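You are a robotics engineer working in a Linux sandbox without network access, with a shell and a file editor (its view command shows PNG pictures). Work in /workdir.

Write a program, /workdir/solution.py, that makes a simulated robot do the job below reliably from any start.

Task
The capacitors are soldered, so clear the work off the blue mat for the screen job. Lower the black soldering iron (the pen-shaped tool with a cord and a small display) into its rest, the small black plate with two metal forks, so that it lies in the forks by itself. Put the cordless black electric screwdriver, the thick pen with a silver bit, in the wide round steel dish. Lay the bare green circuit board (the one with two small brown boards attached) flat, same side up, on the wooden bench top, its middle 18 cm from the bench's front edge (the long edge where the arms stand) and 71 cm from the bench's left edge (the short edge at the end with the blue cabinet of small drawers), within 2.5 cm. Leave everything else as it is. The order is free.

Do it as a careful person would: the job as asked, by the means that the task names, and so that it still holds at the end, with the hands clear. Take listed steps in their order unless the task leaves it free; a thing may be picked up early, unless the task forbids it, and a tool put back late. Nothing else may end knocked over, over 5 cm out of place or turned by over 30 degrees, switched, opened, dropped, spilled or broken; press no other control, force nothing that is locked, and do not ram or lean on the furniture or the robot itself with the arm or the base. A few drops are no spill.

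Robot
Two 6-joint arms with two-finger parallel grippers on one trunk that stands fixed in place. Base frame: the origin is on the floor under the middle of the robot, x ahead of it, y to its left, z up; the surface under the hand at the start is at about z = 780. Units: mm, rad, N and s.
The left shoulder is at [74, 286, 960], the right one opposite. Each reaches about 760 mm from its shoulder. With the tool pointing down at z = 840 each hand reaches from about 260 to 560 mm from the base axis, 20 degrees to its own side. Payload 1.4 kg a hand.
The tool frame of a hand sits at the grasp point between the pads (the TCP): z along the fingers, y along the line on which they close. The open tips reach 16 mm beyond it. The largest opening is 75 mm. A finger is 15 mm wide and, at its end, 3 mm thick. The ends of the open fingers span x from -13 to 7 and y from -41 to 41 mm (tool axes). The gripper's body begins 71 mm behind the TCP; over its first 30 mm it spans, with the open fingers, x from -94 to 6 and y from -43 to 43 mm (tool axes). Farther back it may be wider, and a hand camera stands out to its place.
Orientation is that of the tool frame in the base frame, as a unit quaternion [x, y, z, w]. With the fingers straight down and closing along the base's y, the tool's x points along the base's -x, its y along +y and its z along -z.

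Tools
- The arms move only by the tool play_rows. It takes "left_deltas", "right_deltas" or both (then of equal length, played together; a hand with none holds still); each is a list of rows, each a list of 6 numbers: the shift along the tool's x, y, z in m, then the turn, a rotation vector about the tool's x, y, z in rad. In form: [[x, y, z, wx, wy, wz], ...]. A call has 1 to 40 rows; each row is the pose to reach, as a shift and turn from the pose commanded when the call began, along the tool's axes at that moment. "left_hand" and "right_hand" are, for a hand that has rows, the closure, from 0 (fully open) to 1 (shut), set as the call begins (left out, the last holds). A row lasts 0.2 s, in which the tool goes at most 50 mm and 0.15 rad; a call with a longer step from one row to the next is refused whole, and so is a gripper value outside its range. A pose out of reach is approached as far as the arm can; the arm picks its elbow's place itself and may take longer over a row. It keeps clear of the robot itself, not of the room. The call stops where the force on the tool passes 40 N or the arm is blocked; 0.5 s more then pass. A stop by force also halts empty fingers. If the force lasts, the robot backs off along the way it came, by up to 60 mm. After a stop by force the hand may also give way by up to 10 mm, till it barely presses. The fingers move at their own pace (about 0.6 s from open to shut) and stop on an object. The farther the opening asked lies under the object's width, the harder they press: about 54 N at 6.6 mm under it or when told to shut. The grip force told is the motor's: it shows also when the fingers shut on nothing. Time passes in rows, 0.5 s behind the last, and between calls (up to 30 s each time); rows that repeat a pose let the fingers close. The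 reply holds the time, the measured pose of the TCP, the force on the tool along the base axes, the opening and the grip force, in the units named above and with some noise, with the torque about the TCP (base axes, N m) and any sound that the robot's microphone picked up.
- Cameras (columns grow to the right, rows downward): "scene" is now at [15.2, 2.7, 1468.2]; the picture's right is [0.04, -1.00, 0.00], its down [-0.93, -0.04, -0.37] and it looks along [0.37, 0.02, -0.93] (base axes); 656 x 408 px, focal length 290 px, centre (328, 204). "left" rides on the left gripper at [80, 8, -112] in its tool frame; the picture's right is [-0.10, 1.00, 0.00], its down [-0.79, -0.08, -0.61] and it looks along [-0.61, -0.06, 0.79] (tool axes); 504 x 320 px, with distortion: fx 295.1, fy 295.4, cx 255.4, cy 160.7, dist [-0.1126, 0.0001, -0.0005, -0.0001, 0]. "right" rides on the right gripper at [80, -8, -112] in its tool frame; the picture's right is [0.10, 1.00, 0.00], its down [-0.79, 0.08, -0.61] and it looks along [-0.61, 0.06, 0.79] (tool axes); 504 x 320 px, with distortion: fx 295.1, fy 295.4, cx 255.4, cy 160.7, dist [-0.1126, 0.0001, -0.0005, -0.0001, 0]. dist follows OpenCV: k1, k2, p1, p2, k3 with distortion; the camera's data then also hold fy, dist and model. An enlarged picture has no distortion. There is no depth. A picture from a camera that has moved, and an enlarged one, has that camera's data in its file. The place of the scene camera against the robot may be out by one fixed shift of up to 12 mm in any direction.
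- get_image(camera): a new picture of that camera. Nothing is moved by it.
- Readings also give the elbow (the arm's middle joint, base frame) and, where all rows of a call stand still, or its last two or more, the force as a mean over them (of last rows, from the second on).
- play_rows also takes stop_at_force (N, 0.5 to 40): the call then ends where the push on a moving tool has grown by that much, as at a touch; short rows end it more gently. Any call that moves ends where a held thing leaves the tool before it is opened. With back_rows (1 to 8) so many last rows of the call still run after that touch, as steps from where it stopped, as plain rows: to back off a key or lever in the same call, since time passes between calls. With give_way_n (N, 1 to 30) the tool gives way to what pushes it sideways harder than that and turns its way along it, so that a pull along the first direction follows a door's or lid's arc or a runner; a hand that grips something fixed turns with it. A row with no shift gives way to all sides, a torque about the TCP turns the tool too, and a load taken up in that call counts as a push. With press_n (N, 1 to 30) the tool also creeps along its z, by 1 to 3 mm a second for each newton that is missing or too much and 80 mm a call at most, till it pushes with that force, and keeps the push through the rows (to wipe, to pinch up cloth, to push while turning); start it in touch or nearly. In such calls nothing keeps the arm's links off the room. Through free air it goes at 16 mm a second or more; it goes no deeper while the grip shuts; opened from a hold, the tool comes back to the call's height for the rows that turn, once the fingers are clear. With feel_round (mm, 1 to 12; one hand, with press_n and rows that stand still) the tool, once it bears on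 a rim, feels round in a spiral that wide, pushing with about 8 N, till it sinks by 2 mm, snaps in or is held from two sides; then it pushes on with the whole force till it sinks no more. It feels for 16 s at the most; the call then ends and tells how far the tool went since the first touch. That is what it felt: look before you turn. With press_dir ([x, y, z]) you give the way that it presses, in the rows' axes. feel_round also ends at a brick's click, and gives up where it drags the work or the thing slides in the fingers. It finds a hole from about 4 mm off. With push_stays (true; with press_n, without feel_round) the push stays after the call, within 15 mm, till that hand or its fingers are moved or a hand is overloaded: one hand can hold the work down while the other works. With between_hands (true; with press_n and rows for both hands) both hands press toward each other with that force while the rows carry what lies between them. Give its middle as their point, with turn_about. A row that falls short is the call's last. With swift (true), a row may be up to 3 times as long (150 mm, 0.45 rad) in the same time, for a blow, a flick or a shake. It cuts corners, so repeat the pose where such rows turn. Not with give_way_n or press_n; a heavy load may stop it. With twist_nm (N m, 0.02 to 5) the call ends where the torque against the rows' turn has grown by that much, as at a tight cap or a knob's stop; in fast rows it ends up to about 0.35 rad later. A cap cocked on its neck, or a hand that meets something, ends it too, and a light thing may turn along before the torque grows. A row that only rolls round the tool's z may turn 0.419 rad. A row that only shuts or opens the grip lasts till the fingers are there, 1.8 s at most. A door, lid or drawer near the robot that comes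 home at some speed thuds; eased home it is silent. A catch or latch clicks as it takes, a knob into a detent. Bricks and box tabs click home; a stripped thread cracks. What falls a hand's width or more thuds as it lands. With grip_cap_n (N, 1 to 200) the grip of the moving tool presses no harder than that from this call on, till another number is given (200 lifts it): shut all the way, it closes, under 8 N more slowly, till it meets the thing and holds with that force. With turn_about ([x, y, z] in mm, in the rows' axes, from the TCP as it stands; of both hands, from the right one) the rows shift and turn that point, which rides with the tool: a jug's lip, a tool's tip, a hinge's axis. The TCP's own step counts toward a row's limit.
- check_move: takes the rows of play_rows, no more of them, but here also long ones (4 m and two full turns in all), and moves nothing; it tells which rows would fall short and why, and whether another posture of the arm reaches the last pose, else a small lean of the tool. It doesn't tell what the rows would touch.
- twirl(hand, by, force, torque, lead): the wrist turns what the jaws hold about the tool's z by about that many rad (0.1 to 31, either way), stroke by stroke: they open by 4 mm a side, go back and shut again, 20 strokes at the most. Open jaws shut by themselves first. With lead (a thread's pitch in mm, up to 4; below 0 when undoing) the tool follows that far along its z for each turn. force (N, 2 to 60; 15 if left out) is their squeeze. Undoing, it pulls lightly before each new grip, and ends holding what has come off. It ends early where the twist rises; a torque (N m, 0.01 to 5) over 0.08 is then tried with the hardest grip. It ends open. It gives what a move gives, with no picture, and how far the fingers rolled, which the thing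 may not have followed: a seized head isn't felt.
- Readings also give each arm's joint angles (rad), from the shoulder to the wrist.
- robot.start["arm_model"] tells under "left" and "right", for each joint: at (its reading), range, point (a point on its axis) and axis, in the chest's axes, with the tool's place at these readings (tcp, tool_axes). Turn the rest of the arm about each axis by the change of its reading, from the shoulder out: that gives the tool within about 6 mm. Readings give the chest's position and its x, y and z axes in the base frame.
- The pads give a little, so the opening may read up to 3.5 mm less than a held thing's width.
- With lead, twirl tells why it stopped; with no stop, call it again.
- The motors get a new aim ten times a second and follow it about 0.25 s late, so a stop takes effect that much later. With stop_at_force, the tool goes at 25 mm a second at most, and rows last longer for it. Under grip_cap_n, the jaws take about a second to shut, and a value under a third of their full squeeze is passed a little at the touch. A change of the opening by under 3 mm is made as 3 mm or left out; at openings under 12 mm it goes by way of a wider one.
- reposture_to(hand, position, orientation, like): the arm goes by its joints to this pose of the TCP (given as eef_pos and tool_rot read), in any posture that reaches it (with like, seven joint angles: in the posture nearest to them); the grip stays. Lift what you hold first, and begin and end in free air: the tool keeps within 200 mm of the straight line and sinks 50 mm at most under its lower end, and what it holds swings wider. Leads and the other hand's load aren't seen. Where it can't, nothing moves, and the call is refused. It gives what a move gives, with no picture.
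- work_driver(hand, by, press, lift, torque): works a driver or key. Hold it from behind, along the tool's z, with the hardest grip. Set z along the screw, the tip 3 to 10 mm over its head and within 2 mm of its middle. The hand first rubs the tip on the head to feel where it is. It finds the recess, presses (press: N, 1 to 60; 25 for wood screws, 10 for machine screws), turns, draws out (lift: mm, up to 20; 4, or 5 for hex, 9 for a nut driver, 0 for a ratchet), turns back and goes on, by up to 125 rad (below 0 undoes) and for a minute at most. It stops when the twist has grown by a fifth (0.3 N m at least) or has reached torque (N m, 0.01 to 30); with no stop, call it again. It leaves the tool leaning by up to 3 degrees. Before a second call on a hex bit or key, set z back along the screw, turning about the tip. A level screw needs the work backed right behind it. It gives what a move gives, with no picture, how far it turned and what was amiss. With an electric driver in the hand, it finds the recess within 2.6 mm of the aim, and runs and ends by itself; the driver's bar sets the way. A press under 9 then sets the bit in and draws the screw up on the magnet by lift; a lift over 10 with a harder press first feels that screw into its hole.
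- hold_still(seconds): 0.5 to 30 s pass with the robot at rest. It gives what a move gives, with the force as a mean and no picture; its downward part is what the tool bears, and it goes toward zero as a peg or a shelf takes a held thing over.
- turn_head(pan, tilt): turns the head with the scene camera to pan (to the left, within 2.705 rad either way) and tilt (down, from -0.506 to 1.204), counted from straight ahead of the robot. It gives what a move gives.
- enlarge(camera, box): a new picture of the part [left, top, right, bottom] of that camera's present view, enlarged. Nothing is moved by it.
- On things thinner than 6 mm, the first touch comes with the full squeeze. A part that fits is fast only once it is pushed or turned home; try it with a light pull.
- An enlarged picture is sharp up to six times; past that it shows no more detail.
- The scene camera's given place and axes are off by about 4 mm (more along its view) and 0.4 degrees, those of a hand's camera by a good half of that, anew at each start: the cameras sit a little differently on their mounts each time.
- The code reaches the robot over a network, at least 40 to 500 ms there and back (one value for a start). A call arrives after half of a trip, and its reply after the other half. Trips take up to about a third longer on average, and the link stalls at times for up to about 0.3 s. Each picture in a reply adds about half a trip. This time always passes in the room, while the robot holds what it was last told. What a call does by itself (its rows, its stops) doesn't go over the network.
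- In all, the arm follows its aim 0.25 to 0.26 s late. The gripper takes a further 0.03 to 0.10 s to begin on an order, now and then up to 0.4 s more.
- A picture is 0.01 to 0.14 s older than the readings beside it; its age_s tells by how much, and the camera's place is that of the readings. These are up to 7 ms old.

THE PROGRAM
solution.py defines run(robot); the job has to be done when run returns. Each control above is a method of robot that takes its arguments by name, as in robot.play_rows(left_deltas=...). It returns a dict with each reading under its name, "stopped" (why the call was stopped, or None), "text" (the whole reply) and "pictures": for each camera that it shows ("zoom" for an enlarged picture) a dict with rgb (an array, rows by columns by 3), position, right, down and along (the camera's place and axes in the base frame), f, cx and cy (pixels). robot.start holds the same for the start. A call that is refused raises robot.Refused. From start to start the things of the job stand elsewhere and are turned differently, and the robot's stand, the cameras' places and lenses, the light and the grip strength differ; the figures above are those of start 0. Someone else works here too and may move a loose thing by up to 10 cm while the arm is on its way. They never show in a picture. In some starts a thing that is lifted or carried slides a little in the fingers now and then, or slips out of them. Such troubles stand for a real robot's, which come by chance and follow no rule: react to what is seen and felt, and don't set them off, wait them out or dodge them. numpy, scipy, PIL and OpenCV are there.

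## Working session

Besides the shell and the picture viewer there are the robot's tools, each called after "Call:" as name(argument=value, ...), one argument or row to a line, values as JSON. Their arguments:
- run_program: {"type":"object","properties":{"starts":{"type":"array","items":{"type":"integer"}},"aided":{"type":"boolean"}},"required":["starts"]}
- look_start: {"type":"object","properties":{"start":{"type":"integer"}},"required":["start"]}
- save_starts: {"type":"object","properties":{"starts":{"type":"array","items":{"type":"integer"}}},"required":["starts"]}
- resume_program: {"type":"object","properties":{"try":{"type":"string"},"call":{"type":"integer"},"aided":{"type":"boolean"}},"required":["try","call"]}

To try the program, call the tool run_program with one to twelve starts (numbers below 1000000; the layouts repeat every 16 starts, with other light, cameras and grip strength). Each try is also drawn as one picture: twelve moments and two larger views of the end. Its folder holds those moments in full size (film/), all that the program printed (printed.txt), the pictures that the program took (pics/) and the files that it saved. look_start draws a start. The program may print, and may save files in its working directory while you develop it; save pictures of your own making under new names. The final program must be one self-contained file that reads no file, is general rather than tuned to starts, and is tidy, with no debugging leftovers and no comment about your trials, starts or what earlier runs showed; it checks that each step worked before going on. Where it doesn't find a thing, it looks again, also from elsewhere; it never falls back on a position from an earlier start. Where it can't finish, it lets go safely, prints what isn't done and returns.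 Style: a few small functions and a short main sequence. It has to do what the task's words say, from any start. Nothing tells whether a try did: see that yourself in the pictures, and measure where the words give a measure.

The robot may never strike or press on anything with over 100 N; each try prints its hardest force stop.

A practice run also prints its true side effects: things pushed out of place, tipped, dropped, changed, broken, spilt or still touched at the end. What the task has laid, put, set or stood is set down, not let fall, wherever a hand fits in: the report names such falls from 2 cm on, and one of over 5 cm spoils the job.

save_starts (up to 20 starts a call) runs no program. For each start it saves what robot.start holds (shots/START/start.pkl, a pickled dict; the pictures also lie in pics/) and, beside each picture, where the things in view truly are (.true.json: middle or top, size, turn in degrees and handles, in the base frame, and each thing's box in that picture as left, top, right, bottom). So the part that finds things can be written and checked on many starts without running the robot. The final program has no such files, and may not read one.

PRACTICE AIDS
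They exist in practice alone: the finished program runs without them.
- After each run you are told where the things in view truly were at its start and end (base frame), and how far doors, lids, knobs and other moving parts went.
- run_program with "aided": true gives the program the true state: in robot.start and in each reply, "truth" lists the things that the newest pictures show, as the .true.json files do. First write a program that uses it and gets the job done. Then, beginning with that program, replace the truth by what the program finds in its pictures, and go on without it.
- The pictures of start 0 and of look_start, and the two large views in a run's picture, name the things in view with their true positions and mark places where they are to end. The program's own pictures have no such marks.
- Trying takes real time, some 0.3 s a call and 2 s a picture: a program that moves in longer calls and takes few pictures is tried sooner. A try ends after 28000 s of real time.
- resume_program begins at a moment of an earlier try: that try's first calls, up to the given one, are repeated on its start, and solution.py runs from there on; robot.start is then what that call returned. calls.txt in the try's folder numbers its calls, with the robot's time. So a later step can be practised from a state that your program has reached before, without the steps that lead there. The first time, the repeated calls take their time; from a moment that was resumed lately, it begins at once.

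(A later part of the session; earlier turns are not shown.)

```bash
cd /workdir; cat src/3_arm.py src/4_job.py; cat dev/build.sh dev/hook.py dev/lg.sh
```

```text
# ---------------------------------------------------------------- arms

JOINTS = [0, 1, 3, 4, 5, 6]
FRICTION = np.array([0.002, 0.009, 0.006, 0.003, 0.003, 0.004])    # rad by which each joint trails its aim
STRAIGHTEST_ELBOW = 0.53
FULL_OPENING = 75.0
GRIP_FORCE = 35.0
FINGERTIP = (6, 0, 16)             # the lowest corner of the fingers, in the tool frame


def pointing(yaw=0.0, pitch=0.0, roll=0.0):
    """A hand that points down, leans by pitch toward the direction yaw and by roll to the side of it."""
    return pose(yaw=yaw) @ pose(roll=roll) @ pose(pitch=180 - pitch)


class Arm:
    """An arm that learns from its camera by how much its joint readings are off."""

    def __init__(self, robot, side):
        self.robot, self.side, self.sign = robot, side, 1 if side == "left" else -1
        start, model = robot.start, robot.start["arm_model"][side]
        self.chest = rigid(np.array(start["chest axes"]).T, start["chest position"])
        self.at, self.range, self.pivots, self.axes = (np.array(model[key])[JOINTS] for key in ("at", "range", "point", "axis"))
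        self.range[2, 0] = STRAIGHTEST_ELBOW
        self.tool = rigid(np.array(model["tool_axes"]).T, model["tcp"])
        self.offsets = np.zeros(9)                       # of the six joints, then of the plan against the base
        self.doubt = np.diag([0.035] * 6 + [10] * 3) ** 2
        self.lead = np.zeros(6)                          # how far each joint's aim is ahead of it
        self.note(start)
        picture = start["pictures"][side]
        self.gains = white_balance(picture)
        self.mount = self.given_mount = inverse(self.pose) @ camera_pose(picture)
        self.home = pose((150, 500 * self.sign, 1000)) @ pointing()

    def forward(self, joints):
        """The tool's pose at these joint angles, and its twist per radian of each joint."""
        frame, axes, pivots = self.chest, [], []
        turns = Rotation.from_rotvec(self.axes * (joints - self.at)[:, None]).as_matrix()
        for axis, pivot, turn in zip(self.axes, self.pivots, turns):
            axes.append(frame[:3, :3] @ axis)
            pivots.append(place(frame, pivot))
            frame = frame @ rigid(turn, pivot - turn @ pivot)
        frame = frame @ self.tool
        return frame, np.c_[np.cross(axes, frame[:3, 3] - pivots), axes].T

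    def backward(self, goal, joints):
        """The joint angles near the given ones that bring the tool to the goal, or None."""
        scale = np.array([1, 1, 1, 300, 300, 300])
        for _ in range(25):
            frame, effect = self.forward(joints)
            miss, effect = twist_to(frame, goal) * scale, effect * scale[:, None]
            if np.abs(miss).max() < 0.05:
                return joints
            change = np.linalg.solve(effect.T @ effect + 10 * np.eye(6), effect.T @ miss)
            joints = joints + change * min(1, 0.5 / np.abs(change).max())
        return None

    def joints_for(self, goal):
        """The joint readings at which the hand truly is at the goal, or None."""
        joints = self.backward(shifted(goal, -self.offsets[6:]), np.array([0, 0.6, 1.2, 1.2, 1.57, 0]))
        return None if joints is None else joints - self.offsets[:6]

    def reaches(self, goal, margin=0.0):
        joints = self.joints_for(goal)
        spare = margin * np.array([1, 1, 2, 1, 1, 1])
        return joints is not None and (joints > self.range[:, 0] + spare).all() and (joints < self.range[:, 1] - spare).all()

    @property
    def pose(self):
        return shifted(self.forward(self.joints + self.offsets[:6])[0], self.offsets[6:])

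    def note(self, reply):
        """Takes over the readings of a reply."""
        read = rigid(Rotation.from_quat(reply[f"{self.side}_tool_rot"]).as_matrix(), reply[f"{self.side}_eef_pos"])
        self.settle(read, np.array(reply[f"{self.side}_joint angles"])[JOINTS])
        self.gap = reply[f"{self.side}_finger_gap"]

    def settle(self, read, joints):
        exact = self.backward(read, joints)
        self.joints = joints if exact is None else exact

    def play(self, rows, **options):
        try:
            reply = self.robot.play_rows(**{f"{self.side}_deltas": np.array(rows, float).tolist()}, **options)
        except self.robot.Refused as why:
            raise Trouble(f"a move was refused ({why})") from why
        self.note(reply)
        return reply["stopped"]

    def step(self, goal):
        """One straight move, with each joint's aim set past the goal by its friction."""
        target = self.joints_for(goal)
        if target is None:
            raise Trouble("it is out of reach")
        way, before = target - self.joints, self.joints
        moving = np.abs(way) > 0.0012
        ahead = np.sign(way) * np.maximum(FRICTION, np.sign(way) * self.lead)
        aim = target + np.where(moving, ahead, self.lead.clip(-FRICTION, FRICTION))
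        now = self.forward(before + self.lead)[0]
        shift, turn = twist_to(now, self.forward(aim)[0]).reshape(2, 3) @ now[:3, :3]
        count = min(int(max(norm(shift) / 20, norm(turn) / 0.07, norm(shift) ** 0.5 / 1.5)) + 1, 39)
        eased = np.sin(np.linspace(0, np.pi / 2, count + 1)[1:]) ** 2
        stopped = self.play(np.outer([*eased, 1], np.r_[shift / 1000, turn]))
        lead = aim - self.joints
        follows = moving & (np.abs(self.joints - before) > 0.5 * np.abs(way))
        self.lead = np.where(follows, lead.clip(-FRICTION, FRICTION), lead)
        LOG('    step', goal[:3, 3], 'miss', twist_to(goal, self.pose) * [1, 1, 1, 57, 57, 57], 'gap', self.gap, stopped or '')
        if stopped:
            self.lead = np.zeros(6)
            raise Trouble(f"the move was stopped ({stopped})")

    def move(self, goal):
        """Goes to the goal, and corrects if it ends far off."""
        for _ in range(3):
            self.step(goal)
            if norm(twist_to(self.pose, goal) * [1, 1, 1, 100, 100, 100]) < 5:
                break

    def creep(self, goal):
        """Goes to the goal in short steps, till it is there or touches something; gives the way left."""
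        direction = unit(goal[:3, 3] - self.pose[:3, 3])
        left, pressed = norm(goal[:3, 3] - self.pose[:3, 3]), 0.0
        for _ in range(25):
            stride = min(left, 5.0)
            self.step(shifted(goal, (stride - left) * direction))
            gained = left - (goal[:3, 3] - self.pose[:3, 3]) @ direction
            left, pressed = left - gained, pressed + max(stride - gained, 2) if gained < 0.4 * stride else 0.0
            if left < 1.2 or pressed > 9:
                break
        return left

    def grip(self, gap):
        """Opens the fingers to the gap; at 0 they hold what is between them."""
        closure = float(np.clip(1 - gap / FULL_OPENING, 0, 1))
        self.play(np.zeros((8 if gap == 0 else 3, 6)), grip_cap_n=GRIP_FORCE, **{f"{self.side}_hand": closure})
        LOG('  grip', gap, '->', self.gap)

    def park(self):
        if norm(self.pose[:3, 3] - self.home[:3, 3]) > 40:
            self.step(self.home)

    def look(self):
        """A new view from the hand's camera."""
        picture = self.robot.get_image(camera=self.side)["pictures"][self.side]
        self.settle(camera_pose(picture) @ inverse(self.given_mount), self.joints)
        return self.view(picture)

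    def view(self, picture):
        """The picture as a view from where the hand is, with the gripper marked as hidden."""
        view = View(picture, self.gains, self.pose @ self.mount)
        tip = [(7.5, -1, 17.5), (7.5, 5.5, 17), (7.5, 10, -13), (-5, -1, 17), (-15, -1, 7), (-40, -1, -28), (-40, -1, -70)]
        base = [(7.5, 10, -13), (7.5, 29, -55), (7.5, 29, -75), (-40, -1, -70), (-40, -1, -28)]
        for side, piece in itertools.product((1, -1), (tip, base)):
            corners = view.pixels(place(self.pose, (np.array(piece) + [0, self.gap / 2, 0]) * [1, side, 1]))
            cv2.fillConvexPoly(view.hidden, cv2.convexHull(corners.round().astype(np.int32)), 1)
        view.hidden[int(view.pixels(place(self.pose, (7, 0, -57)))[1]):] = 1
        return view

    def find_fingers(self):
        """Corrects the camera's place on the hand by where it sees the open fingers."""
        view = self.look()
        view.hidden[:], view.camera = 0, self.mount
        fingers, share = fit(FINGERS, FINGERS_IN_TOOL, [view], np.array([4, 4, 4, 0.01, 0.01, 0.01]), 6)
        LOG('fingers', self.side, fingers[:3, 3], share)
        if share > 0.7:
            self.mount = shifted(self.mount, -fingers[:3, 3])

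    def locate(self, plan, view, joints):
        """Corrects the offsets by a view that was taken at these joint readings, if it matches the plan."""
        frame, effect = self.forward(joints + self.offsets[:6])
        frame, effect = shifted(frame, self.offsets[6:]), np.c_[effect, np.eye(6, 3)]
        view.camera = frame @ self.mount
        if plan.locate(view):
            miss = twist_to(frame, view.camera @ inverse(self.mount))
            LOG('  locate', self.side, miss * [1, 1, 1, 57, 57, 57])
            self.doubt += np.diag([0.004] * 6 + [1] * 3) ** 2
            gain = self.doubt @ effect.T @ inverse(effect @ self.doubt @ effect.T + np.diag([0.5] * 3 + [0.003] * 3) ** 2)
            self.offsets += gain @ miss
            self.doubt -= gain @ effect @ self.doubt
            view.camera = shifted(self.forward(joints + self.offsets[:6])[0], self.offsets[6:]) @ self.mount
        return view

    def look_at(self, plan):
        """A new view from the hand's camera, with the hand's pose corrected by it."""
        view = self.look()
        return self.locate(plan, view, self.joints)


# ---------------------------------------------------------------- where the things go

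FORK_TOP, IN_FORKS = TOP + 44, 32.0          # the second is the height of the iron's axis over the bench
DISH_RADIUS = 75.0
BOARD_CORNERS = [(47, -42), (47, 44), (-34, 44), (-80, 8), (-104, -48), (47, -42)]      # with the brown boards


def clearance(bench, points, holders=(DISH, REST)):
    """How far outside the dish and the rest the nearest of the points lies, seen from above."""
    gaps = [norm(np.atleast_2d(points)[:, :2] - bench.find(holder)[:2, 3], axis=1).min() - (DISH_RADIUS if holder is DISH else 60)
            for holder in holders if bench.find(holder) is not None]
    return min(gaps, default=np.inf)


def board_rim(frame):
    return place(frame, np.array(edge(GREEN, *[(x, y, 0) for x, y in BOARD_CORNERS], spacing=8))[:, :3])


def board_goals(bench, frame):
    """Poses at the board's place that keep it off other things, the least turned first."""
    if bench.spot is None:
        bench.measure_spot()
    points = place(pose((*bench.spot, TOP)), grid((-150, 150), (-150, 150), 1.0, 0.0))
    free = is_wood(from_above(bench.views, points, 1.0)[0]).astype(np.uint8)
    cv2.fillConvexPoly(free, (board_rim(frame @ np.diag([1.15, 1.15, 1, 1]))[:, :2] - bench.spot + 150)[:, ::-1].astype(np.int32), 1)
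    room = cv2.distanceTransform(cv2.morphologyEx(free, cv2.MORPH_CLOSE, np.ones((7, 7))), cv2.DIST_L2, 3)
    goals = []
    for turn, shift in itertools.product(range(-180, 180, 15), [(0, 0), (8, 0), (-8, 0), (0, 8), (0, -8)]):
        goal = pose((*(bench.spot + shift), BOARD.height - 2), yaw_of(frame) + turn)
        cells = (board_rim(goal)[:, :2] - bench.spot + 150).astype(int)
        gap = min(room[cells[:, 0], cells[:, 1]].min(), clearance(bench, board_rim(goal)), 15)
        if gap > 2:
            goals.append((abs(turn) / 30 + norm(shift) / 2 - gap, goal))
    return [goal for _, goal in sorted(goals, key=lambda entry: entry[0])]


def iron_goals(bench, frame):
    """The pose with the handle on both forks, the cord staying on its side and the tip clear of the dish."""
    rest = max((bench.find(REST) @ pose(yaw=turn) for turn in (0, 180)), key=lambda turned: turned[:3, 0] @ frame[:3, 0])
    goals = [rest @ pose((along, 0, IN_FORKS)) for along in (-26, -23, -20, -17)]
    return [max(goals, key=lambda goal: min(clearance(bench, place(goal, (-107, 0, 0)), [DISH]), 10))]


def leaning_in(dish, yaw):
    """The screwdriver, which is longer than the dish is wide, with its rear end on the bottom and its front on the rim."""
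    return pose(dish[:3, 3], yaw) @ pose((58, 0, 17.5), pitch=15) @ pose((-91.5, 0, 0))


def screwdriver_goals(bench, frame):
    """Poses in the dish whose overhanging bit is clear of the rest and the iron, the least turned first."""
    goals = [leaning_in(bench.find(DISH), yaw_of(frame) + turn) for turn in sorted(range(-180, 180, 15), key=abs)]
    return [goal for goal in goals if clearance(bench, place(goal, (-109, 0, 0)), [REST]) > 10]


# ---------------------------------------------------------------- whether they are there

def board_is_placed(bench):
    frame = bench.find(BOARD)
    return frame is not None and bench.spot is not None and norm(frame[:2, 3] - bench.spot) < 14


def iron_is_placed(bench):
    rest = bench.find(REST)
    if rest is None:
        return False
    guesses = [rest @ pose(yaw=turn) @ pose((along, 0, IN_FORKS)) for turn in (0, 180) for along in (-38, -26, -14)]
    frame, share = best_fit(IRON, guesses, bench.views, LEVEL)
    forks = place(inverse(frame) @ rest, [(-36, 0, 0), (36, 0, 0)])
    LOG('iron placed?', forks.ravel(), share)
    return share > 0.38 and np.abs(forks[:, 1]).max() < 7 and -35 < forks[:, 0].min() < 12


def screwdriver_is_placed(bench):
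    dish = bench.find(DISH)
    if dish is None:
        return False
    frame, share = best_fit(SCREWDRIVER, [leaning_in(dish, yaw) for yaw in range(0, 360, 10)], bench.views, RAISED / 3, 10)
    LOG('screwdriver placed?', frame[:3, 3], yaw_of(frame), np.degrees(np.arcsin(frame[2, 0])), share)
    return share > 0.38 and clearance(bench, frame[:3, 3], [DISH]) < -15


# ---------------------------------------------------------------- picking and placing

class Job:
    """One thing to move.  The fingertips go to `spot` in its frame, close across `width` and open to `opening`."""

    def __init__(self, shape, holder, spot, width, opening, goals, is_placed):
        self.shape, self.holder, self.spot, self.width, self.opening = shape, holder, spot, width, opening
        self.goals, self.is_placed = goals, is_placed
        self.round = shape is not BOARD

    def hold(self, turn, pitch, roll):
        """The hand's pose in the thing's frame."""
        fingertip = pose(self.spot, turn + (0 if self.round else 90)) @ pose((-5, 0, 0))
        return fingertip @ pointing(0, pitch, roll) @ inverse(pose(FINGERTIP))

    def is_held(self, arm):
        return self.width - 5 < arm.gap < self.width + 4


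JOBS = [Job(BOARD, None, (-17.4, 3, 1), 22, 37, board_goals, board_is_placed),
        Job(IRON, REST, (14, 0, -8.5), 15, 28, iron_goals, iron_is_placed),
        Job(SCREWDRIVER, DISH, (20, 0, -6.5), 16, 32, screwdriver_goals, screwdriver_is_placed)]
TRIES = 5


def require(condition, otherwise):
    if not condition:
        raise Trouble(otherwise)


def look_for(arms, bench, shape):
    """The thing's pose from the survey or, failing that, from the hands' cameras over the bench."""
    for x, arm in itertools.product((430, 300), arms):
        if bench.find(shape) is None:
            arm.step(pose((x, 120 * arm.sign, TOP + 200)) @ pointing(-25 * arm.sign, 25))
            arm.grip(FULL_OPENING)
            bench.find(shape, [arm.look_at(bench.plan)])
            arm.park()
    require(bench.find(shape) is not None, f"the {shape.name} was not found")
    return bench.find(shape)


def backed(hand, by):
    """The hand drawn back so that its camera has in view what the fingers would grip."""
    return hand @ pose((0.25 * max(by - 25, 0), 0, -by))


def can_work(arm, bench, hand):
    """Whether the arm reaches the pose and the air above it, with its camera clear of the things on the bench."""
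    camera = (hand @ arm.mount)[:3, 3]
    if camera[2] < TOP + 52 or np.hypot(max(clearance(bench, camera), 0), max(camera[2] - FORK_TOP, 0)) < 30:
        return False
    return arm.reaches(hand, 0.08) and arm.reaches(shifted(hand, (0, 0, 55)), 0.02) and arm.reaches(backed(hand, 70), 0.02)


def choose_grip(arms, bench, job, frame):
    """The arm and the most upright grip with which the thing can be both taken and put down, and where it goes."""
    goals = job.goals(bench, frame)
    require(goals, "its place is not free")
    rolls = (0, 8, -8, 16, -16, 24, -24) if job.round else (0,)
    grips = sorted(itertools.product((0, 180), range(4, 47, 3), rolls),
                   key=lambda grip: abs(grip[1] - 10) + 2 * abs(grip[2]) + 30 * (job.round and not grip[0]))
    for (turn, pitch, roll), arm in itertools.product(grips, arms):
        if can_work(arm, bench, frame @ job.hold(turn, pitch, roll)):
            for goal in goals:
                if can_work(arm, bench, goal @ job.hold(turn, pitch, 0)):
                    LOG('choose', arm.side, turn, pitch, roll, goal[:3, 3], yaw_of(goal))
                    return arm, (turn, pitch, roll), goal
    raise Trouble("no hand reaches it")


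def raised_guesses(frame, camera):
    """Poses that look like the given one from the camera, with either end lifted."""
    ends = place(frame, [(-80, 0, 0), (80, 0, 0)])
    rays = (camera[:3, 3] - ends) / (camera[2, 3] - ends[:, 2:])
    for lifts in itertools.product((0, 18, 36), repeat=2):
        front, rear = ends + rays * np.array(lifts)[:, None]
        x, y, z = unit(rear - front)
        yield pose((front + rear) / 2, np.degrees(np.arctan2(y, x)), -np.degrees(np.arcsin(z)))


def sight(arm, bench, job, frame, grip):
    """Brings the hand over the thing and gives its pose as both cameras see it."""
    arm.step(backed(frame @ job.hold(*grip), 85))
    arm.grip(job.opening)
    view = arm.look_at(bench.plan)
    guesses = raised_guesses(frame, bench.views[0].camera) if job.round else [frame]
    frame, share = best_fit(job.shape, guesses, [view], RAISED if job.round else LEVEL, helpers=bench.views)
    LOG('sight', frame[:3, 3], yaw_of(frame), np.degrees(np.arcsin(frame[2, 0])), share); SHOW(view, job.shape, frame)
    require(share > job.shape.enough, "it is not where it was seen")
    return frame


def take(arm, bench, job, frame, grip):
    """Closes the fingers on the thing, after a last look from just above it; gives the thing's pose."""
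    for by in (55, 38, 27):
        arm.step(backed(frame @ job.hold(*grip), by))
    view = arm.look_at(bench.plan)
    frame, share = fit(job.shape, frame, [view], LEVEL * [0.02 if job.round else 1, 1, 1, 1, 1, 1], 6)
    LOG('near', frame[:3, 3], yaw_of(frame), share); SHOW(view, job.shape, frame)
    require(share > job.shape.enough, "it is not where it was seen")
    arm.move(backed(frame @ job.hold(*grip), 22))
    require(arm.creep(frame @ job.hold(*grip)) < 4.5, "the fingers met something on their way down")
    SHOW(arm.look(), job.shape, frame)
    arm.step(arm.pose)
    arm.grip(0)
    require(job.is_held(arm), "it is not between the fingers")
    return frame


def carry(arm, bench, job, held, goal):
    """Lifts the thing and brings it level over the goal, no higher than the things on the way call for."""
    start = arm.pose @ held
    way = [board_rim(twisted(start, part * twist_to(start, goal))) for part in np.linspace(0, 1, 9)]
    height = TOP + 35 if not job.round and clearance(bench, np.vstack(way)) > 12 else FORK_TOP + 22
    for stop in (shifted(start, (0, 0, 18)), *(pose((*end[:2, 3], height), yaw_of(end)) for end in (start, goal))):
        require(job.is_held(arm), "it has slipped out of the fingers")
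        arm.move(stop @ inverse(held))


def check_over_goal(arm, bench, job, held):
    """Makes sure that the dish or rest is still below; gives the thing's pose in the tool frame as it is now."""
    view = arm.look_at(bench.plan)
    if job.holder:
        holder, share = fit(job.holder, bench.find(job.holder), [view], LEVEL / 4)
        LOG('holder', twist_to(bench.find(job.holder), holder) * [1, 1, 1, 57, 57, 57], share); SHOW(view, job.holder, holder)
        require(share > 0.4 and norm(holder[:3, 3] - bench.find(job.holder)[:3, 3]) < 8, f"the {job.holder.name} has been moved")
    slack = np.array([1, 0.01, 1, 0.01, 1, 0.01] if job.round else [0.01, 1, 1, 1, 0.01, 0.01])
    frame, share = fit(job.shape, arm.pose @ held, [view], slack)
    LOG('in hand', twist_to(np.eye(4), inverse(arm.pose @ held) @ frame) * [1, 1, 1, 57, 57, 57], share); SHOW(view, job.shape, frame)
    return inverse(arm.pose) @ frame if share > 0.6 else held


def deliver(arm, bench, job, source, held, goal):
    """Lowers the held thing onto its goal or, if that cannot be done, back onto where it came from."""
    try:
        carry(arm, bench, job, held, goal)
        hand = goal @ inverse(check_over_goal(arm, bench, job, held))
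        arm.move(shifted(hand, (0, 0, 22)))
        left = arm.creep(shifted(hand, (0, 0, -12)))
        LOG('put down: height', left - 12); SHOW(arm.look(), job.shape, arm.pose @ held)
        require(job.is_held(arm), "it has slipped out of the fingers")
        require(3 < left < 24, "it did not come to rest at the height of its place")
    except Trouble:
        with contextlib.suppress(Trouble):
            carry(arm, bench, job, held, source)
        if job.is_held(arm):
            arm.creep(shifted(arm.pose, (0, 0, -90)))
        raise


def withdraw(arm, job):
    """Lets go, draws the fingers out and parks the hand."""
    with contextlib.suppress(Trouble):
        arm.step(arm.pose)
    arm.grip(job.opening)
    hand = arm.pose
    for stop in (backed(hand, 7), backed(hand, 25), shifted(backed(hand, 25), (0, 0, 45))):
        with contextlib.suppress(Trouble):
            arm.step(stop)
    SHOW(arm.look())
    arm.park()


def transfer(arms, bench, job):
    if job.holder:
        look_for(arms, bench, job.holder)
    frame = look_for(arms, bench, job.shape)
    arm, grip, _ = choose_grip(arms, bench, job, frame)
    try:
        frame = sight(arm, bench, job, frame, grip)
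        _, grip, goal = choose_grip([arm], bench, job, frame)
        frame = take(arm, bench, job, frame, grip)
        deliver(arm, bench, job, frame, inverse(job.hold(*grip[:2], 0)), goal)
    finally:
        withdraw(arm, job)


def prepare(robot):
    """Moves the arms out of the scene camera's view, surveys the bench and calibrates both hands."""
    arms, bench = [Arm(robot, "right"), Arm(robot, "left")], Bench(robot)
    first = [(arm.view(robot.start["pictures"][arm.side]), arm.joints) for arm in arms]
    for arm in arms:
        arm.park()
        arm.find_fingers()
    bench.survey()
    for arm, (view, joints) in zip(arms, first):
        arm.locate(bench.plan, view, joints)
    return arms, bench


def run(robot):
    arms, bench = prepare(robot)
    done, tried = [], []
    while job := next((job for job in JOBS if job not in done and tried.count(job) < TRIES), None):
        tried.append(job)
        try:
            transfer(arms, bench, job)
            done.append(job)
        except Trouble as why:
            LOG('TROUBLE', why)
            print(f"The {job.shape.name} needs another try: {why}.")
        bench.survey()
        done = [job for job in done if job.is_placed(bench)]
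        LOG('DONE', [job.shape.name for job in done])
    for job in JOBS:
        if job not in done and not job.is_placed(bench):
            print(f"Not done: the {job.shape.name} is not in its place.")
#!/bin/bash
# dev build: sources + hooks -> solution.py
cd /workdir && cat src/*.py dev/hook.py > solution.py && python3 -c "import solution" && rm -rf __pycache__


# ======== dev hooks
import time as _time, traceback as _tb
np.set_printoptions(precision=1, suppress=True, linewidth=220)
_log = None
_shown = [0]
_calls = [0]


def LOG(*a):
    if _log is None:
        return
    _log.write('%3d ' % _calls[0] + ' '.join('%.2f' % x if isinstance(x, (float, np.floating)) else str(x) for x in a) + '\n')
    _log.flush()


def SHOW(view, *items):
    if _log is None:
        return
    k = 1.5
    im = cv2.resize(view.rgb.clip(0, 255).astype(np.uint8)[:, :, ::-1], None, fx=k, fy=k, interpolation=cv2.INTER_CUBIC)
    hid = cv2.resize(view.hidden, None, fx=k, fy=k, interpolation=cv2.INTER_NEAREST)
    cv2.drawContours(im, cv2.findContours(hid, cv2.RETR_LIST, cv2.CHAIN_APPROX_SIMPLE)[0], -1, (255, 0, 255), 1)
    for shape, frame in zip(items[::2], items[1::2]):
        for p in (view.pixels(shape.outline(frame, view)) + 0.5) * k - 0.5:
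            if abs(p).max() < 1e4:
                cv2.circle(im, (int(round(p[0])), int(round(p[1]))), 1, (0, 0, 255), -1)
    cv2.imwrite('show_%02d_c%03d.jpg' % (_shown[0], _calls[0]), im)
    np.savez('view_%02d_c%03d.npz' % (_shown[0], _calls[0]), rgb=view.rgb.clip(0, 255).astype(np.uint8), hidden=np.packbits(view.hidden), camera=view.camera, focal=view.focal,
             centre=view.centre, bend=view.bend, frames=np.array(items[1::2]), names=np.array([s.name for s in items[::2]]))
    _shown[0] += 1


class _Spy:
    def __init__(s, robot):
        s._r, s.start, s.Refused = robot, robot.start, robot.Refused
        s._raw = open('raw.txt', 'w')
        s._seen = {}

    def __getattr__(s, name):
        def call(**kw):
            r = getattr(s._r, name)(**kw)
            _calls[0] += 1
            if name in ('get_image', 'enlarge') and r.get('truth'):
                t = r['truth']
                t = t['things'] if isinstance(t, dict) else t
                now = {x['name']: (x.get('centre'), x.get('yaw'), x.get('tilt')) for x in t if x['name'] in ('soldering iron', 'electric screwdriver', 'green circuit board', 'steel parts dish', 'soldering iron rest', 'wire nippers')}
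                new = {k: v for k, v in now.items() if s._seen.get(k) != v}
                s._seen.update(new)
                if new:
                    LOG('  TRUTH', new)
            if name == 'play_rows':
                side = 'left' if 'left_deltas' in kw else 'right'
                s._raw.write(repr((_calls[0], side, kw[side + '_deltas'][-1], r[side + '_eef_pos'], r[side + '_tool_rot'], r[side + '_joint angles'],
                                   r[side + '_wrist_force'], r[side + '_finger_gap'], r[side + '_grip_force'], r['stopped'], r['time_s'])) + '\n')
                s._raw.flush()
                if r['stopped'] or 'sound' in r['text'] or 'short' in r['text']:
                    LOG('!! TEXT', ' | '.join(l for l in r['text'].split('\n') if not l.startswith(('left_', 'right_', 'chest', 'head', 'time'))))
            return r
        return call


_run = run


def run(robot):
    global _log
    _log = open('log.txt', 'w')
    t = _time.time()
    try:
        _run(_Spy(robot))
    except Exception:
        LOG(_tb.format_exc())
        raise
    LOG('real time', _time.time() - t, 'cpu', _time.process_time())
#!/bin/bash
# compact log: lg.sh RUN [pattern to drop]
grep -v "${2:-step\|match\|edge\|grip\|locate\|fingers [lr]}" /workdir/runs/$1/log.txt | sed "s/'soldering iron rest'/rest/; s/'soldering iron'/iron/; s/'electric screwdriver'/sd/; s/'green circuit board'/board/; s/'steel parts dish'/dish/; s/'wire nippers'/nip/; s/\.0\([],]\)/\1/g; s/  */ /g; s/; the commanded pose is now the measured one//" | grep -v "find \(steel\|iron's\).* \(1.00\|0.9.\)$" | cut -c1-170
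```

```bash
cd /workdir; ls runs; bash dev/lg.sh 010_start6 "match\|edge\|fingers [lr]" | head -230
```

```text
002_start1
003_start0
004_start0
005_start0
005_start1
005_start13
005_start15
005_start2
005_start3
005_start4
005_start5
005_start6
005_start7
005_start8
005_start9
006_start0
007_start1
008_start1
009_start1
010_start0
010_start10
010_start6
010_start8
 1 step [ 150. -500. 1000.] miss [-2.3 0.8 -1. -0.6 0.5 -0. ] gap 75.10 
 2 TRUTH {iron: ([569, -100, 797], -89, 10), sd: ([602, -124, 790], -135, 0), dish: ([305, -57, 801], -98, 0), board: ([610, 37, 789], -55, 0), rest: ([460, -220, 802], -
 3 step [ 150. 500. 1000.] miss [-3.3 -3.2 -0.3 0. 0.3 -0.1] gap 75.10 
 10 mat [676.3 -1.2 783.3] [ 0.2 -0.2] 0.84
 10 locate right [ 5.7 -15. 0.1 -4.2 4.7 3.1]
 10 locate left [ 3.4 -0.4 1.6 0.6 1.4 -1.5]
 10 find circuit board [611.2 33.7 787. ] -55.31 0.95
 13 spot [403.4 131.3] [ 222.5 -400. 223.9 398. ] [452. 842. 758. 839.9]
 13 choose right 0 37 0 [403.4 131.3 785. ] -55.31
 14 step [543.8 8.2 863.2] miss [ 0.2 2.4 5.4 0.9 -0.4 -0. ] gap 75.10 
 15 grip 37 -> 37.00
 16 locate right [ 4.2 -3.1 0.4 -0.3 1. 0.4]
 16 sight [611.3 33.5 787. ] -55.31 -0.00 0.84
 16 choose right 0 37 0 [403.4 131.3 785. ] -55.31
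 17 step [563.7 21.7 843.8] miss [-1. 0.4 -0.4 -0. -0.1 0.3] gap 37.00 
 18 step [574.9 29.4 832.8] miss [ 1.7 1. 3.3 0.5 -0.3 0. ] gap 37.00 
 19 step [582.1 34.5 825.7] miss [ 1.7 0.7 0.6 0.1 -0.4 -0.2] gap 37.00 
 20 near [611.7 31.9 787. ] -55.31 0.83
 21 step [585.3 34.8 822. ] miss [-0.3 -0.4 0. -0.2 -0.1 -0. ] gap 37.00 
 22 step [587.5 36.2 818. ] miss [-0.5 -1.1 -2.1 -0.3 0. -0.1] gap 37.00 
 23 step [590.5 38.4 813.2] miss [-0.3 1.3 1. -0. -0. -0.1] gap 37.00 
 24 step [592.8 40. 809.6] miss [ 1.4 0.5 2. 0.2 -0.1 -0. ] gap 37.00 
 25 step [595. 41.5 806.2] miss [ 0.8 2. 2.1 0.1 -0.2 0.1] gap 37.00 
 26 step [596.2 42.4 804.4] miss [-0.3 -0.3 -1.1 0.1 -0.1 -0.1] gap 37.00 
 28 step [596.4 41.8 803.5] miss [-0.4 -0.2 -0.1 0.1 -0. 0.1] gap 37.00 
 29 grip 0 -> 21.90
 30 !! TEXT right joints allow a turn about the tool's z of: [1.92, -2.094] | stopped in row 5 (right hand): the held thing left the tool
 30 step [597.5 42.2 821.6] miss [-4.8 -1.8 -6.1 -0.8 1.4 0.1] gap 0.00 stopped in row 5 (right hand): the held thing left the tool
 31 step [592.8 40.5 815.5] miss [-0.1 0.2 0.1 -0. -0. 0. ] gap 0.00 
 32 grip 37 -> 37.00
 33 step [590.9 39. 824.7] miss [ -2.9 -2.3 -12.3 -0.7 1.2 -0. ] gap 37.00 
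 34 step [582.2 32.9 839.2] miss [-0.8 0.8 2.2 0.1 -0.4 -0. ] gap 37.00 
 35 step [582.2 32.9 884.2] miss [-0.9 -1.3 -2. 0.1 -0.3 -0.1] gap 37.00 
 36 TRUTH {board: ([607, 30, 789], -56, 0)}
 37 step [ 150. -500. 1000.] miss [-1.3 2.8 2. 0.8 -1.2 0.1] gap 37.00 
 37 TROUBLE the move was stopped (stopped in row 5 (right hand): the held thing left the tool)
 43 DONE []
 43 find circuit board [608.9 27.1 787. ] -55.79 0.95
 43 choose right 0 37 0 [403.4 131.3 785. ] -55.79
 44 step [541.2 2.1 863.2] miss [ 0.2 -4.2 -1.1 -0.4 -0.2 -0.7] gap 37.00 
 45 grip 37 -> 37.00
 46 locate right [ 1.1 0.8 0.8 -0.2 0.3 -0. ]
 46 sight [608.9 27. 787. ] -55.88 -0.00 0.84
 46 choose right 0 34 0 [403.4 131.3 785. ] -55.88
 47 step [563.6 17.3 846. ] miss [ 0.2 2.1 1.4 0.2 -0.3 0.5] gap 37.00 
 48 step [574.4 24.6 834.3] miss [ 1. 0.8 -0.3 0.1 -0.1 0.3] gap 37.00 
 49 step [581.3 29.3 826.7] miss [ 0.5 -1. -0.5 -0. -0.2 0. ] gap 37.00 
 50 locate right [-4.4 0.3 0.1 -0.4 -1.4 -0. ]
 50 near [609.1 26.8 787. ] -55.81 0.86
 51 step [584.3 31. 822.9] miss [-1. 1.5 -0.3 -0. -0.1 0.2] gap 37.00 
 52 step [585.8 33.7 818.5] miss [ 0.6 -0.4 -0.1 0.1 -0.2 0.1] gap 37.00 
 53 step [588.5 35. 814.1] miss [-0.6 -0.5 0.7 -0. 0.4 -0.4] gap 37.00 
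 54 step [590.6 36. 810.8] miss [ 1.3 0.9 1.4 0.3 -0. -0. ] gap 37.00 
 55 step [593. 37.2 806.9] miss [-0.8 -0.1 -0.9 0.1 0.2 0.1] gap 37.00 
 56 step [594.4 37.9 804.6] miss [ 0.5 0.7 1. 0.3 -0.1 0.1] gap 37.00 
 58 step [595.5 38.7 805.4] miss [0.6 1.3 0.5 0.1 0. 0.2] gap 37.00 
 59 grip 0 -> 21.90
 60 step [596. 39.9 823.6] miss [-2.6 -2.3 -3.4 -0.6 1. 0.1] gap 21.90 
 61 step [596. 39.9 823.6] miss [ 0.5 -0.1 -4.6 -0.1 0.3 0.1] gap 21.90 
 62 !! TEXT right joints allow a turn about the tool's z of: [1.92, -2.094] | stops so far: 1, the hardest at 40 N | stopped in row 5 (right hand): the force on the tool 
 62 step [596.1 40. 832.6] miss [-1.8 -1.4 -0.9 -0.2 0.3 -0.1] gap 21.90 stopped in row 5 (right hand): the force on the tool passed its limit at 40 N (the readings are f
 63 !! TEXT right joints allow a turn about the tool's z of: [1.92, -2.094] | stops so far: 2, the hardest at 40 N | stopped in row 4 (right hand): the force on the tool 
 63 step [594.3 38.6 849.7] miss [-13.4 -8.3 -21.4 -1.9 3.1 -0. ] gap 21.90 stopped in row 4 (right hand): the force on the tool passed its limit at 40 N (the readings ar
 64 step [580.8 30.2 823.3] miss [ 1.3 1. -1. 0.1 -0.3 0. ] gap 21.90 
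 65 step [580.8 30.2 817.4] miss [ 2.2 1.1 4.4 0.3 -0.6 -0.1] gap 21.90 
 66 step [580.8 30.2 816.7] miss [ 0.3 -0.3 2.8 0.2 -0.3 0. ] gap 21.90 
 67 step [580.8 30.2 814.6] miss [ 1.1 0.3 2.7 0.2 -0.3 0. ] gap 21.90 
 68 step [580.8 30.2 812.2] miss [-0.2 0.8 -4.3 0.1 -0.1 0.1] gap 21.90 
 69 step [580.8 30.2 802.9] miss [ 0.2 0.5 6.1 0. -0.1 0. ] gap 21.90 
 70 step [580.8 30.2 804. ] miss [ 0.6 0.4 3.3 0. -0.1 0. ] gap 21.90 
 71 step [581.4 30.6 807.3] miss [-0.5 -0.4 0. 0. 0. -0. ] gap 21.90 
 72 grip 37 -> 37.00
 73 step [579. 29.1 812.9] miss [ 0.1 -0. -1.9 0. 0. -0.1] gap 37.00 
 74 step [571.6 24. 828.5] miss [-1.9 -1.7 -2.8 -0.4 0.4 0.1] gap 37.00 
 75 step [571.6 24. 873.5] miss [-2.3 -0.8 -3.1 -0. 0.2 -0.1] gap 37.00 
 76 TRUTH {board: ([591, 20, 790], -56, 2)}
 77 step [ 150. -500. 1000.] miss [-0.1 1.8 1.2 0. -0. 0.3] gap 37.00 
 77 TROUBLE the move was stopped (stopped in row 5 (right hand): the force on the tool passed its limit at 40 N (the readings are from after the stop))
 83 DONE []
 83 find circuit board [594. 16.9 787. ] -54.54 0.95
 83 choose right 0 34 0 [403.4 131.3 785. ] -54.54
 84 step [530.2 -7.2 866.7] miss [ 2.5 -3.5 1. 0.1 -0.2 -0.6] gap 37.00 
 85 grip 37 -> 37.00
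 86 locate right [ 2.6 -1.3 -0.5 0.2 1.1 -0.1]
 86 sight [594.1 16.9 787. ] -54.72 0.00 0.82
 86 choose right 0 31 0 [403.4 131.3 785. ] -54.72
 87 step [551.5 8.1 848.1] miss [-0.6 2.4 -0.8 0.5 -0.4 0.3] gap 37.00 
 88 step [561.6 15.3 835.7] miss [-0.2 -0.9 1.9 -0.2 0.2 0. ] gap 37.00 
 89 step [568.2 19.9 827.7] miss [ 2.1 3.2 3.2 0.1 -0.3 0.2] gap 37.00 
 90 locate right [-0.9 -1.8 -1. 1.1 0.2 0.5]
 90 near [593. 15.4 787. ] -55.43 0.86
 91 step [569.6 20.4 823.7] miss [-2.7 0.8 -1.6 -0.1 0.4 0.8] gap 37.00 
 92 step [569.7 22.5 818.1] miss [-1.9 -0.4 -1.3 -0.1 0.4 -0.1] gap 37.00 
 93 step [572.3 23.8 814.3] miss [-2.1 -1.3 -3.7 -0.2 0.3 -0.3] gap 37.00 
 94 step [575.9 25.4 809.2] miss [ 1.4 0.9 1.2 -0. -0.4 0.1] gap 37.00 
 95 step [578.7 26.7 805.2] miss [-0.1 0.1 -0.6 -0.1 -0.1 0.1] gap 37.00 
 97 step [579. 26.6 804.4] miss [-0.5 0.2 0.2 0. -0. 0.1] gap 37.00 
 98 grip 0 -> 21.90
 99 !! TEXT right joints allow a turn about the tool's z of: [1.92, -2.094] | stops so far: 2, the hardest at 40 N | stopped in row 5 (right hand): the held thing left th
 99 step [581.3 28. 822.7] miss [-3.3 -1.8 2.5 -0.3 0.8 0.1] gap 0.00 stopped in row 5 (right hand): the held thing left the tool
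100 step [578. 26.2 825.2] miss [-0.2 0.2 -0. 0. -0. 0. ] gap 0.00 
101 grip 37 -> 37.00
102 step [575.6 25. 834.8] miss [-2.1 -0.6 -7.4 -0.2 0.6 0.1] gap 37.00 
103 step [568. 19.8 850.3] miss [-3.9 -2. -5. -0.5 0.8 0.1] gap 37.00 
104 step [568. 19.8 895.3] miss [-0.5 -1. -1.1 0.2 -0.1 0. ] gap 37.00 
105 TRUTH {board: ([590, 20, 791], -55, 3)}
106 step [ 150. -500. 1000.] miss [ 0.8 2.7 -0.8 0.9 -1.1 0.2] gap 37.00 
106 TROUBLE the move was stopped (stopped in row 5 (right hand): the held thing left the tool)
112 DONE []
112 find circuit board [593.3 16.5 787. ] -53.84 0.96
112 choose right 0 34 0 [403.4 131.3 785. ] -53.84
113 step [529.8 -8.4 866.7] miss [-2.4 -2.2 -0.4 0.4 0.2 -0.4] gap 37.00 
114 grip 37 -> 37.00
115 locate right [ 0.8 1.3 0.4 -0.7 0.4 -0.3]
115 sight [593.4 16.5 787. ] -54.07 0.00 0.82
115 choose right 0 31 0 [403.4 131.3 785. ] -54.07
116 step [550.9 7.3 848.1] miss [ 0.7 0.9 0.1 0.5 -0.2 0.1] gap 37.00 
117 step [561. 14.5 835.7] miss [-0.6 1.6 -0. 0.2 -0.1 0.4] gap 37.00 
118 step [567.4 19.2 827.7] miss [ 0.1 -0.3 0.7 -0.2 0.2 -0.1] gap 37.00 
119 locate right [-0.5 0. -0.3 1. -0.2 0.5]
119 near [592.1 14.6 787. ] -54.83 0.83
120 step [568.6 19.4 823.7] miss [-0.4 1.8 1.1 0. -0.3 0.5] gap 37.00 
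121 step [570.3 22.2 820.3] miss [ 0.3 -0.3 0.3 -0.1 -0. 0.1] gap 37.00 
122 step [572.4 23.2 816.2] miss [ 0.1 0.9 3.1 0.2 -0.2 -0.1] gap 37.00 
123 step [573.4 23.7 813.9] miss [-0.6 -0.6 -2.9 -0.3 0.2 -0.2] gap 37.00 
124 step [576.5 25.2 807.6] miss [-0.5 0.1 -2.4 -0.2 -0. -0.2] gap 37.00 
125 step [577.9 25.9 804.8] miss [-0.1 -0.1 -0.2 -0.2 -0.2 0.2] gap 37.00 
127 step [578.2 25.6 804.6] miss [ 0.2 0.2 0.2 -0.2 0. -0. ] gap 37.00 
128 grip 0 -> 21.90
129 step [579.5 26.7 822.6] miss [-4.2 -3.5 -7.5 -0.6 1.2 -0.1] gap 21.90 
130 step [579.5 26.7 822.6] miss [ 2.4 2.2 9.1 0.5 -0.9 -0. ] gap 21.90 
131 step [579.5 26.7 822.6] miss [ 0.1 -0.2 -1. 0. 0. -0.1] gap 21.90 
132 step [579.5 26.6 832.8] miss [ 3.1 -0.2 7.8 0.3 -0.8 -0.1] gap 21.90 
133 step [579.5 26.6 832.8] miss [-0.7 1. -0.6 -0.1 0.2 -0.2] gap 21.90 
134 step [389.1 142.4 832.8] miss [ 1.8 4. -4.5 -0.4 0.1 -0. ] gap 21.90 
135 step [389.1 142.4 832.8] miss [-2.3 -5.3 -4. -0.5 0.2 -0.3] gap 21.90 
136 step [389.1 142.4 832.8] miss [-0.3 -2.1 -0.5 0.2 -0.2 -0.1] gap 21.90 
137 TRUTH {board: ([404, 131, 812], -54, 3)}
137 locate right [ 1.4 -2.7 -1.8 -1.1 -0.7 -0.1]
137 in hand [-0. -0. -0.4 0.1 -0. 0. ] 0.90
138 step [389.1 142.4 825.2] miss [ 0.6 1.9 8.9 0.6 -0.5 -0.1] gap 21.90 
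139 step [389.1 142.4 825.2] miss [-0.3 0.5 -3.4 0.4 0.1 0.3] gap 21.90 
140 step [388.8 142.8 816.7] miss [-0.9 1.1 1.2 0.4 0.1 0.3] gap 21.90 
141 step [388.9 142.7 812.9] miss [-2. -1.2 -3.1 -0.4 0.2 -0. ] gap 21.90 
142 step [388.9 142.6 804.8] miss [-0.6 0.6 1.6 0.3 -0.3 -0.1] gap 21.90 
143 step [389. 142.5 801.4] miss [ 1.2 2.9 2.8 0.7 -0.1 0.1] gap 21.90 
144 step [389. 142.5 799.2] miss [ 1.5 3.7 4.3 1. -0.2 0.2] gap 21.90 
145 step [389. 142.5 798.6] miss [ 1.3 4.1 4.8 1.1 -0.4 0.2] gap 21.90 
145 put down: height 0.24
146 TRUTH {board: ([406, 141, 787], -54, 0)}
147 step [391. 146.5 803.3] miss [-0.7 0.1 0.1 0.1 -0. 0.1] gap 21.90 
148 grip 37 -> 37.00
149 step [386.8 143.4 807.7] miss [ 1.3 2.4 -4.6 0.2 -0.2 0.2] gap 37.00 
150 step [379.3 137.7 823.1] miss [ -6.1 -10.5 -13.8 -2.5 1.7 -0. ] gap 37.00 
151 step [379.3 137.7 868.1] miss [-2.6 -5.2 -5.4 -1.2 0.5 -0.2] gap 37.00 
152 TRUTH {board: ([399, 120, 787], -61, 0)}
153 step [ 150. -500. 1000.] miss [-0.6 3.4 3.1 0.4 -0.7 0.3] gap 37.00 
159 find circuit board [400.4 116.3 787. ] -61.48 1.00
159 DONE []
159 choose left 0 10 0 [403.4 131.3 785. ] -61.48
160 step [367.1 118.1 885.9] miss [-2.4 0. -2.8 0. 0.3 0.1] gap 75.10 
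161 grip 37 -> 37.00
162 locate left [ 1.2 -0.1 1. -0.1 0.4 0.1]
162 sight [400.4 116.1 787. ] -61.55 0.00 0.96
162 choose left 0 10 0 [403.4 131.3 785. ] -61.55
163 step [378.2 123.8 857.7] miss [-2.6 1. -1.8 -0.2 0.3 -0.3] gap 37.00 
164 step [384.5 127.2 841.7] miss [-1.1 -0.1 -1.8 -0.1 0.1 -0.2] gap 37.00 
165 step [388.5 129.4 831.3] miss [ 1.9 -2. 0.4 -0.4 -0.6 -0.2] gap 37.00 
166 locate left [-0.8 -1.7 1.2 -0.1 0.2 -0.3]
166 near [400.4 115.5 787. ] -61.48 0.96
167 step [389.7 129.5 826.5] miss [-0.3 0.8 -1.8 -0. 0.3 -0.1] gap 37.00 
168 step [390.3 130.6 819.7] miss [-0.1 -0.5 -0.2 -0. 0.3 -0.1] gap 37.00 
169 step [391.3 130.8 814.7] miss [-0.4 0.5 -1.6 0.1 0.3 0.3] gap 37.00 
170 step [392.4 131.1 808.2] miss [-1. 1.9 -2.7 0.3 0.3 -0.1] gap 37.00 
172 step [391. 133.2 805.8] miss [ 0.3 0. -0.4 0. -0. -0. ] gap 37.00 
173 grip 0 -> 22.10
174 step [391.4 133.3 823.3] miss [ 0.4 0.6 -3.2 0.1 0.3 -0.1] gap 22.10 
175 step [391.3 133.4 832.8] miss [ 0.1 0.2 -0.6 0.2 0.1 -0.1] gap 22.10 
176 step [396.1 147.1 832.8] miss [-0.2 1.6 -0.3 0.2 -0.1 0.1] gap 22.10 
177 TRUTH {board: ([401, 138, 813], -62, 3)}
177 locate left [ 0. -0.4 -0.4 0.2 0. 0.1]
177 in hand [-0. -0. -1. 1. 0. -0.] 0.95
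178 step [396.4 147.3 825.7] miss [ 1.3 0.5 1.7 -0.1 -0.5 -0.1] gap 22.10 
179 step [397.6 147.7 822.5] miss [ 0.8 0.3 0.2 -0.1 0.1 0. ] gap 22.10 
180 step [397.4 147.6 817.7] miss [ 1. -0.1 0.5 -0.2 -0.3 -0. ] gap 22.10 
181 step [397.2 147.5 813.3] miss [-0.7 -0.2 0.5 -0. 0. 0.1] gap 22.10 
182 step [397.1 147.5 808.7] miss [ 0.5 0.6 -1.4 0.1 0.2 0. ] gap 22.10 
183 step [396.8 147.4 802.4] miss [ 0.1 -0.1 3. 0.1 0.2 -0.1] gap 22.10 
184 step [396.8 147.4 800.4] miss [ 0.5 -0.4 4.1 -0. 0. -0.1] gap 21.90 
185 step [396.7 147.4 799.5] miss [ 0.8 0.6 4.8 0. -0.1 -0.1] gap 21.90 
186 step [396.7 147.4 799.3] miss [ 0.3 -0.3 4.5 -0.1 -0.2 -0.2] gap 21.90 
186 put down: height 0.10
187 TRUTH {board: ([403, 138, 787], -62, 0)}
188 step [396.5 147.2 804.2] miss [ 0.1 0. 0.3 -0.2 -0.3 -0. ] gap 21.90 
189 grip 37 -> 37.00
190 step [392.6 147.6 809.6] miss [-1.3 1.6 -5.7 0.2 0.5 0.1] gap 37.00 
191 step [390.1 146.2 827.4] miss [-5.4 2.4 -0.8 0.3 1. -0.1] gap 37.00 
192 step [390.1 146.2 872.4] miss [-0.2 0.2 -1.2 0.1 0.5 -0.1] gap 37.00 
193 TRUTH {board: ([397, 138, 787], -61, 0)}
194 step [ 150. 500. 1000.] miss [ 0.9 -3.4 -2.2 -0.5 -0.4 0.1] gap 37.00 
200 find circuit board [398.9 134.4 787. ] -61.62 0.97
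200 DONE ['circuit board']
200 find soldering iron [ 577.7 -104.6 789. ] -83.51 0.85
200 choose right 180 10 -8 [ 462.8 -197.5 812. ] -90.25
201 step [ 569.3 -151.3 877.4] miss [ 1.8 -3.9 2.1 -0.2 -0.8 -0.3] gap 37.00 
202 grip 28 -> 27.80
203 TRUTH {nip: ([632, -155, 786], -90, 2)}
203 locate right [-2.4 2.5 5.4 -0.7 0.1 -0.8]
203 sight [ 570.8 -103.2 797.6] -88.91 7.08 0.76
203 choose right 180 10 -8 [ 462.8 -197.5 812. ] -90.25
204 step [ 561.5 -128.5 861.7] miss [-1.2 0.1 2.2 0.7 0.2 0.6] gap 27.80 
205 step [ 563.7 -123.4 845.1] miss [-0.8 0.2 -1.1 -0.3 -0.1 -0. ] gap 27.80 
206 step [ 565.1 -120. 834.3] miss [ 1.4 2.1 -0.1 0. -0.3 -0.3] gap 27.80 
207 locate right [-0.1 0.9 0.4 -0.1 0.2 -0.2]
207 near [ 570.8 -103.4 797.6] -88.90 0.76
208 step [ 565.8 -119.4 829.4] miss [ -4. -2.1 -11. -0.7 1. -0.1] gap 27.80 
209 step [ 565.8 -119.4 829.4] miss [-0.6 -0.9 1.5 -0.1 -0.1 0.1] gap 27.80 
210 step [ 565.9 -119.8 826. ] miss [ 2.5 1.5 3. 0.5 -0.8 -0. ] gap 27.80 
211 step [ 566.3 -119.6 823.5] miss [ 0.3 -0.3 1.5 0.1 -0.2 0.1] gap 27.80 
212 step [ 566.8 -119.3 820.1] miss [-0. 0.7 0.2 0. 0.1 0.1] gap 27.80 
213 step [ 567.6 -118.9 815.3] miss [-2.6 -0.8 -5.3 -0.4 0.6 -0.2] gap 27.80 
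214 step [ 568.8 -118.2 807.7] miss [-0.5 0. -1. -0.1 0.2 0.1] gap 27.80 
216 step [ 569.4 -117.1 807. ] miss [-1.1 -1.1 -0.4 0. 0.2 0.1] gap 27.80 
217 grip 0 -> 13.80
218 step [ 568.6 -118. 823.4] miss [-2.1 0.1 -6.2 -0.1 0.6 0.1] gap 13.80 
219 step [ 568.6 -118. 823.4] miss [-0. 0.2 0.3 0.1 0.1 0. ] gap 13.80 
220 step [ 568.6 -117.7 841.6] miss [ 4.5 1.5 10.4 0.7 -1.3 0.1] gap 13.80 
221 step [ 568.6 -117.7 841.6] miss [-0.6 -0.2 -1. 0. 0.2 0. ] gap 13.80 
222 step [ 568. -117.9 835.6] miss [-1.7 -0.6 -2. -0.2 0.3 0.1] gap 13.80 
223 step [ 568. -117.9 828.6] miss [-0.9 0. -0.6 -0. 0.2 0.1] gap 13.80 
```

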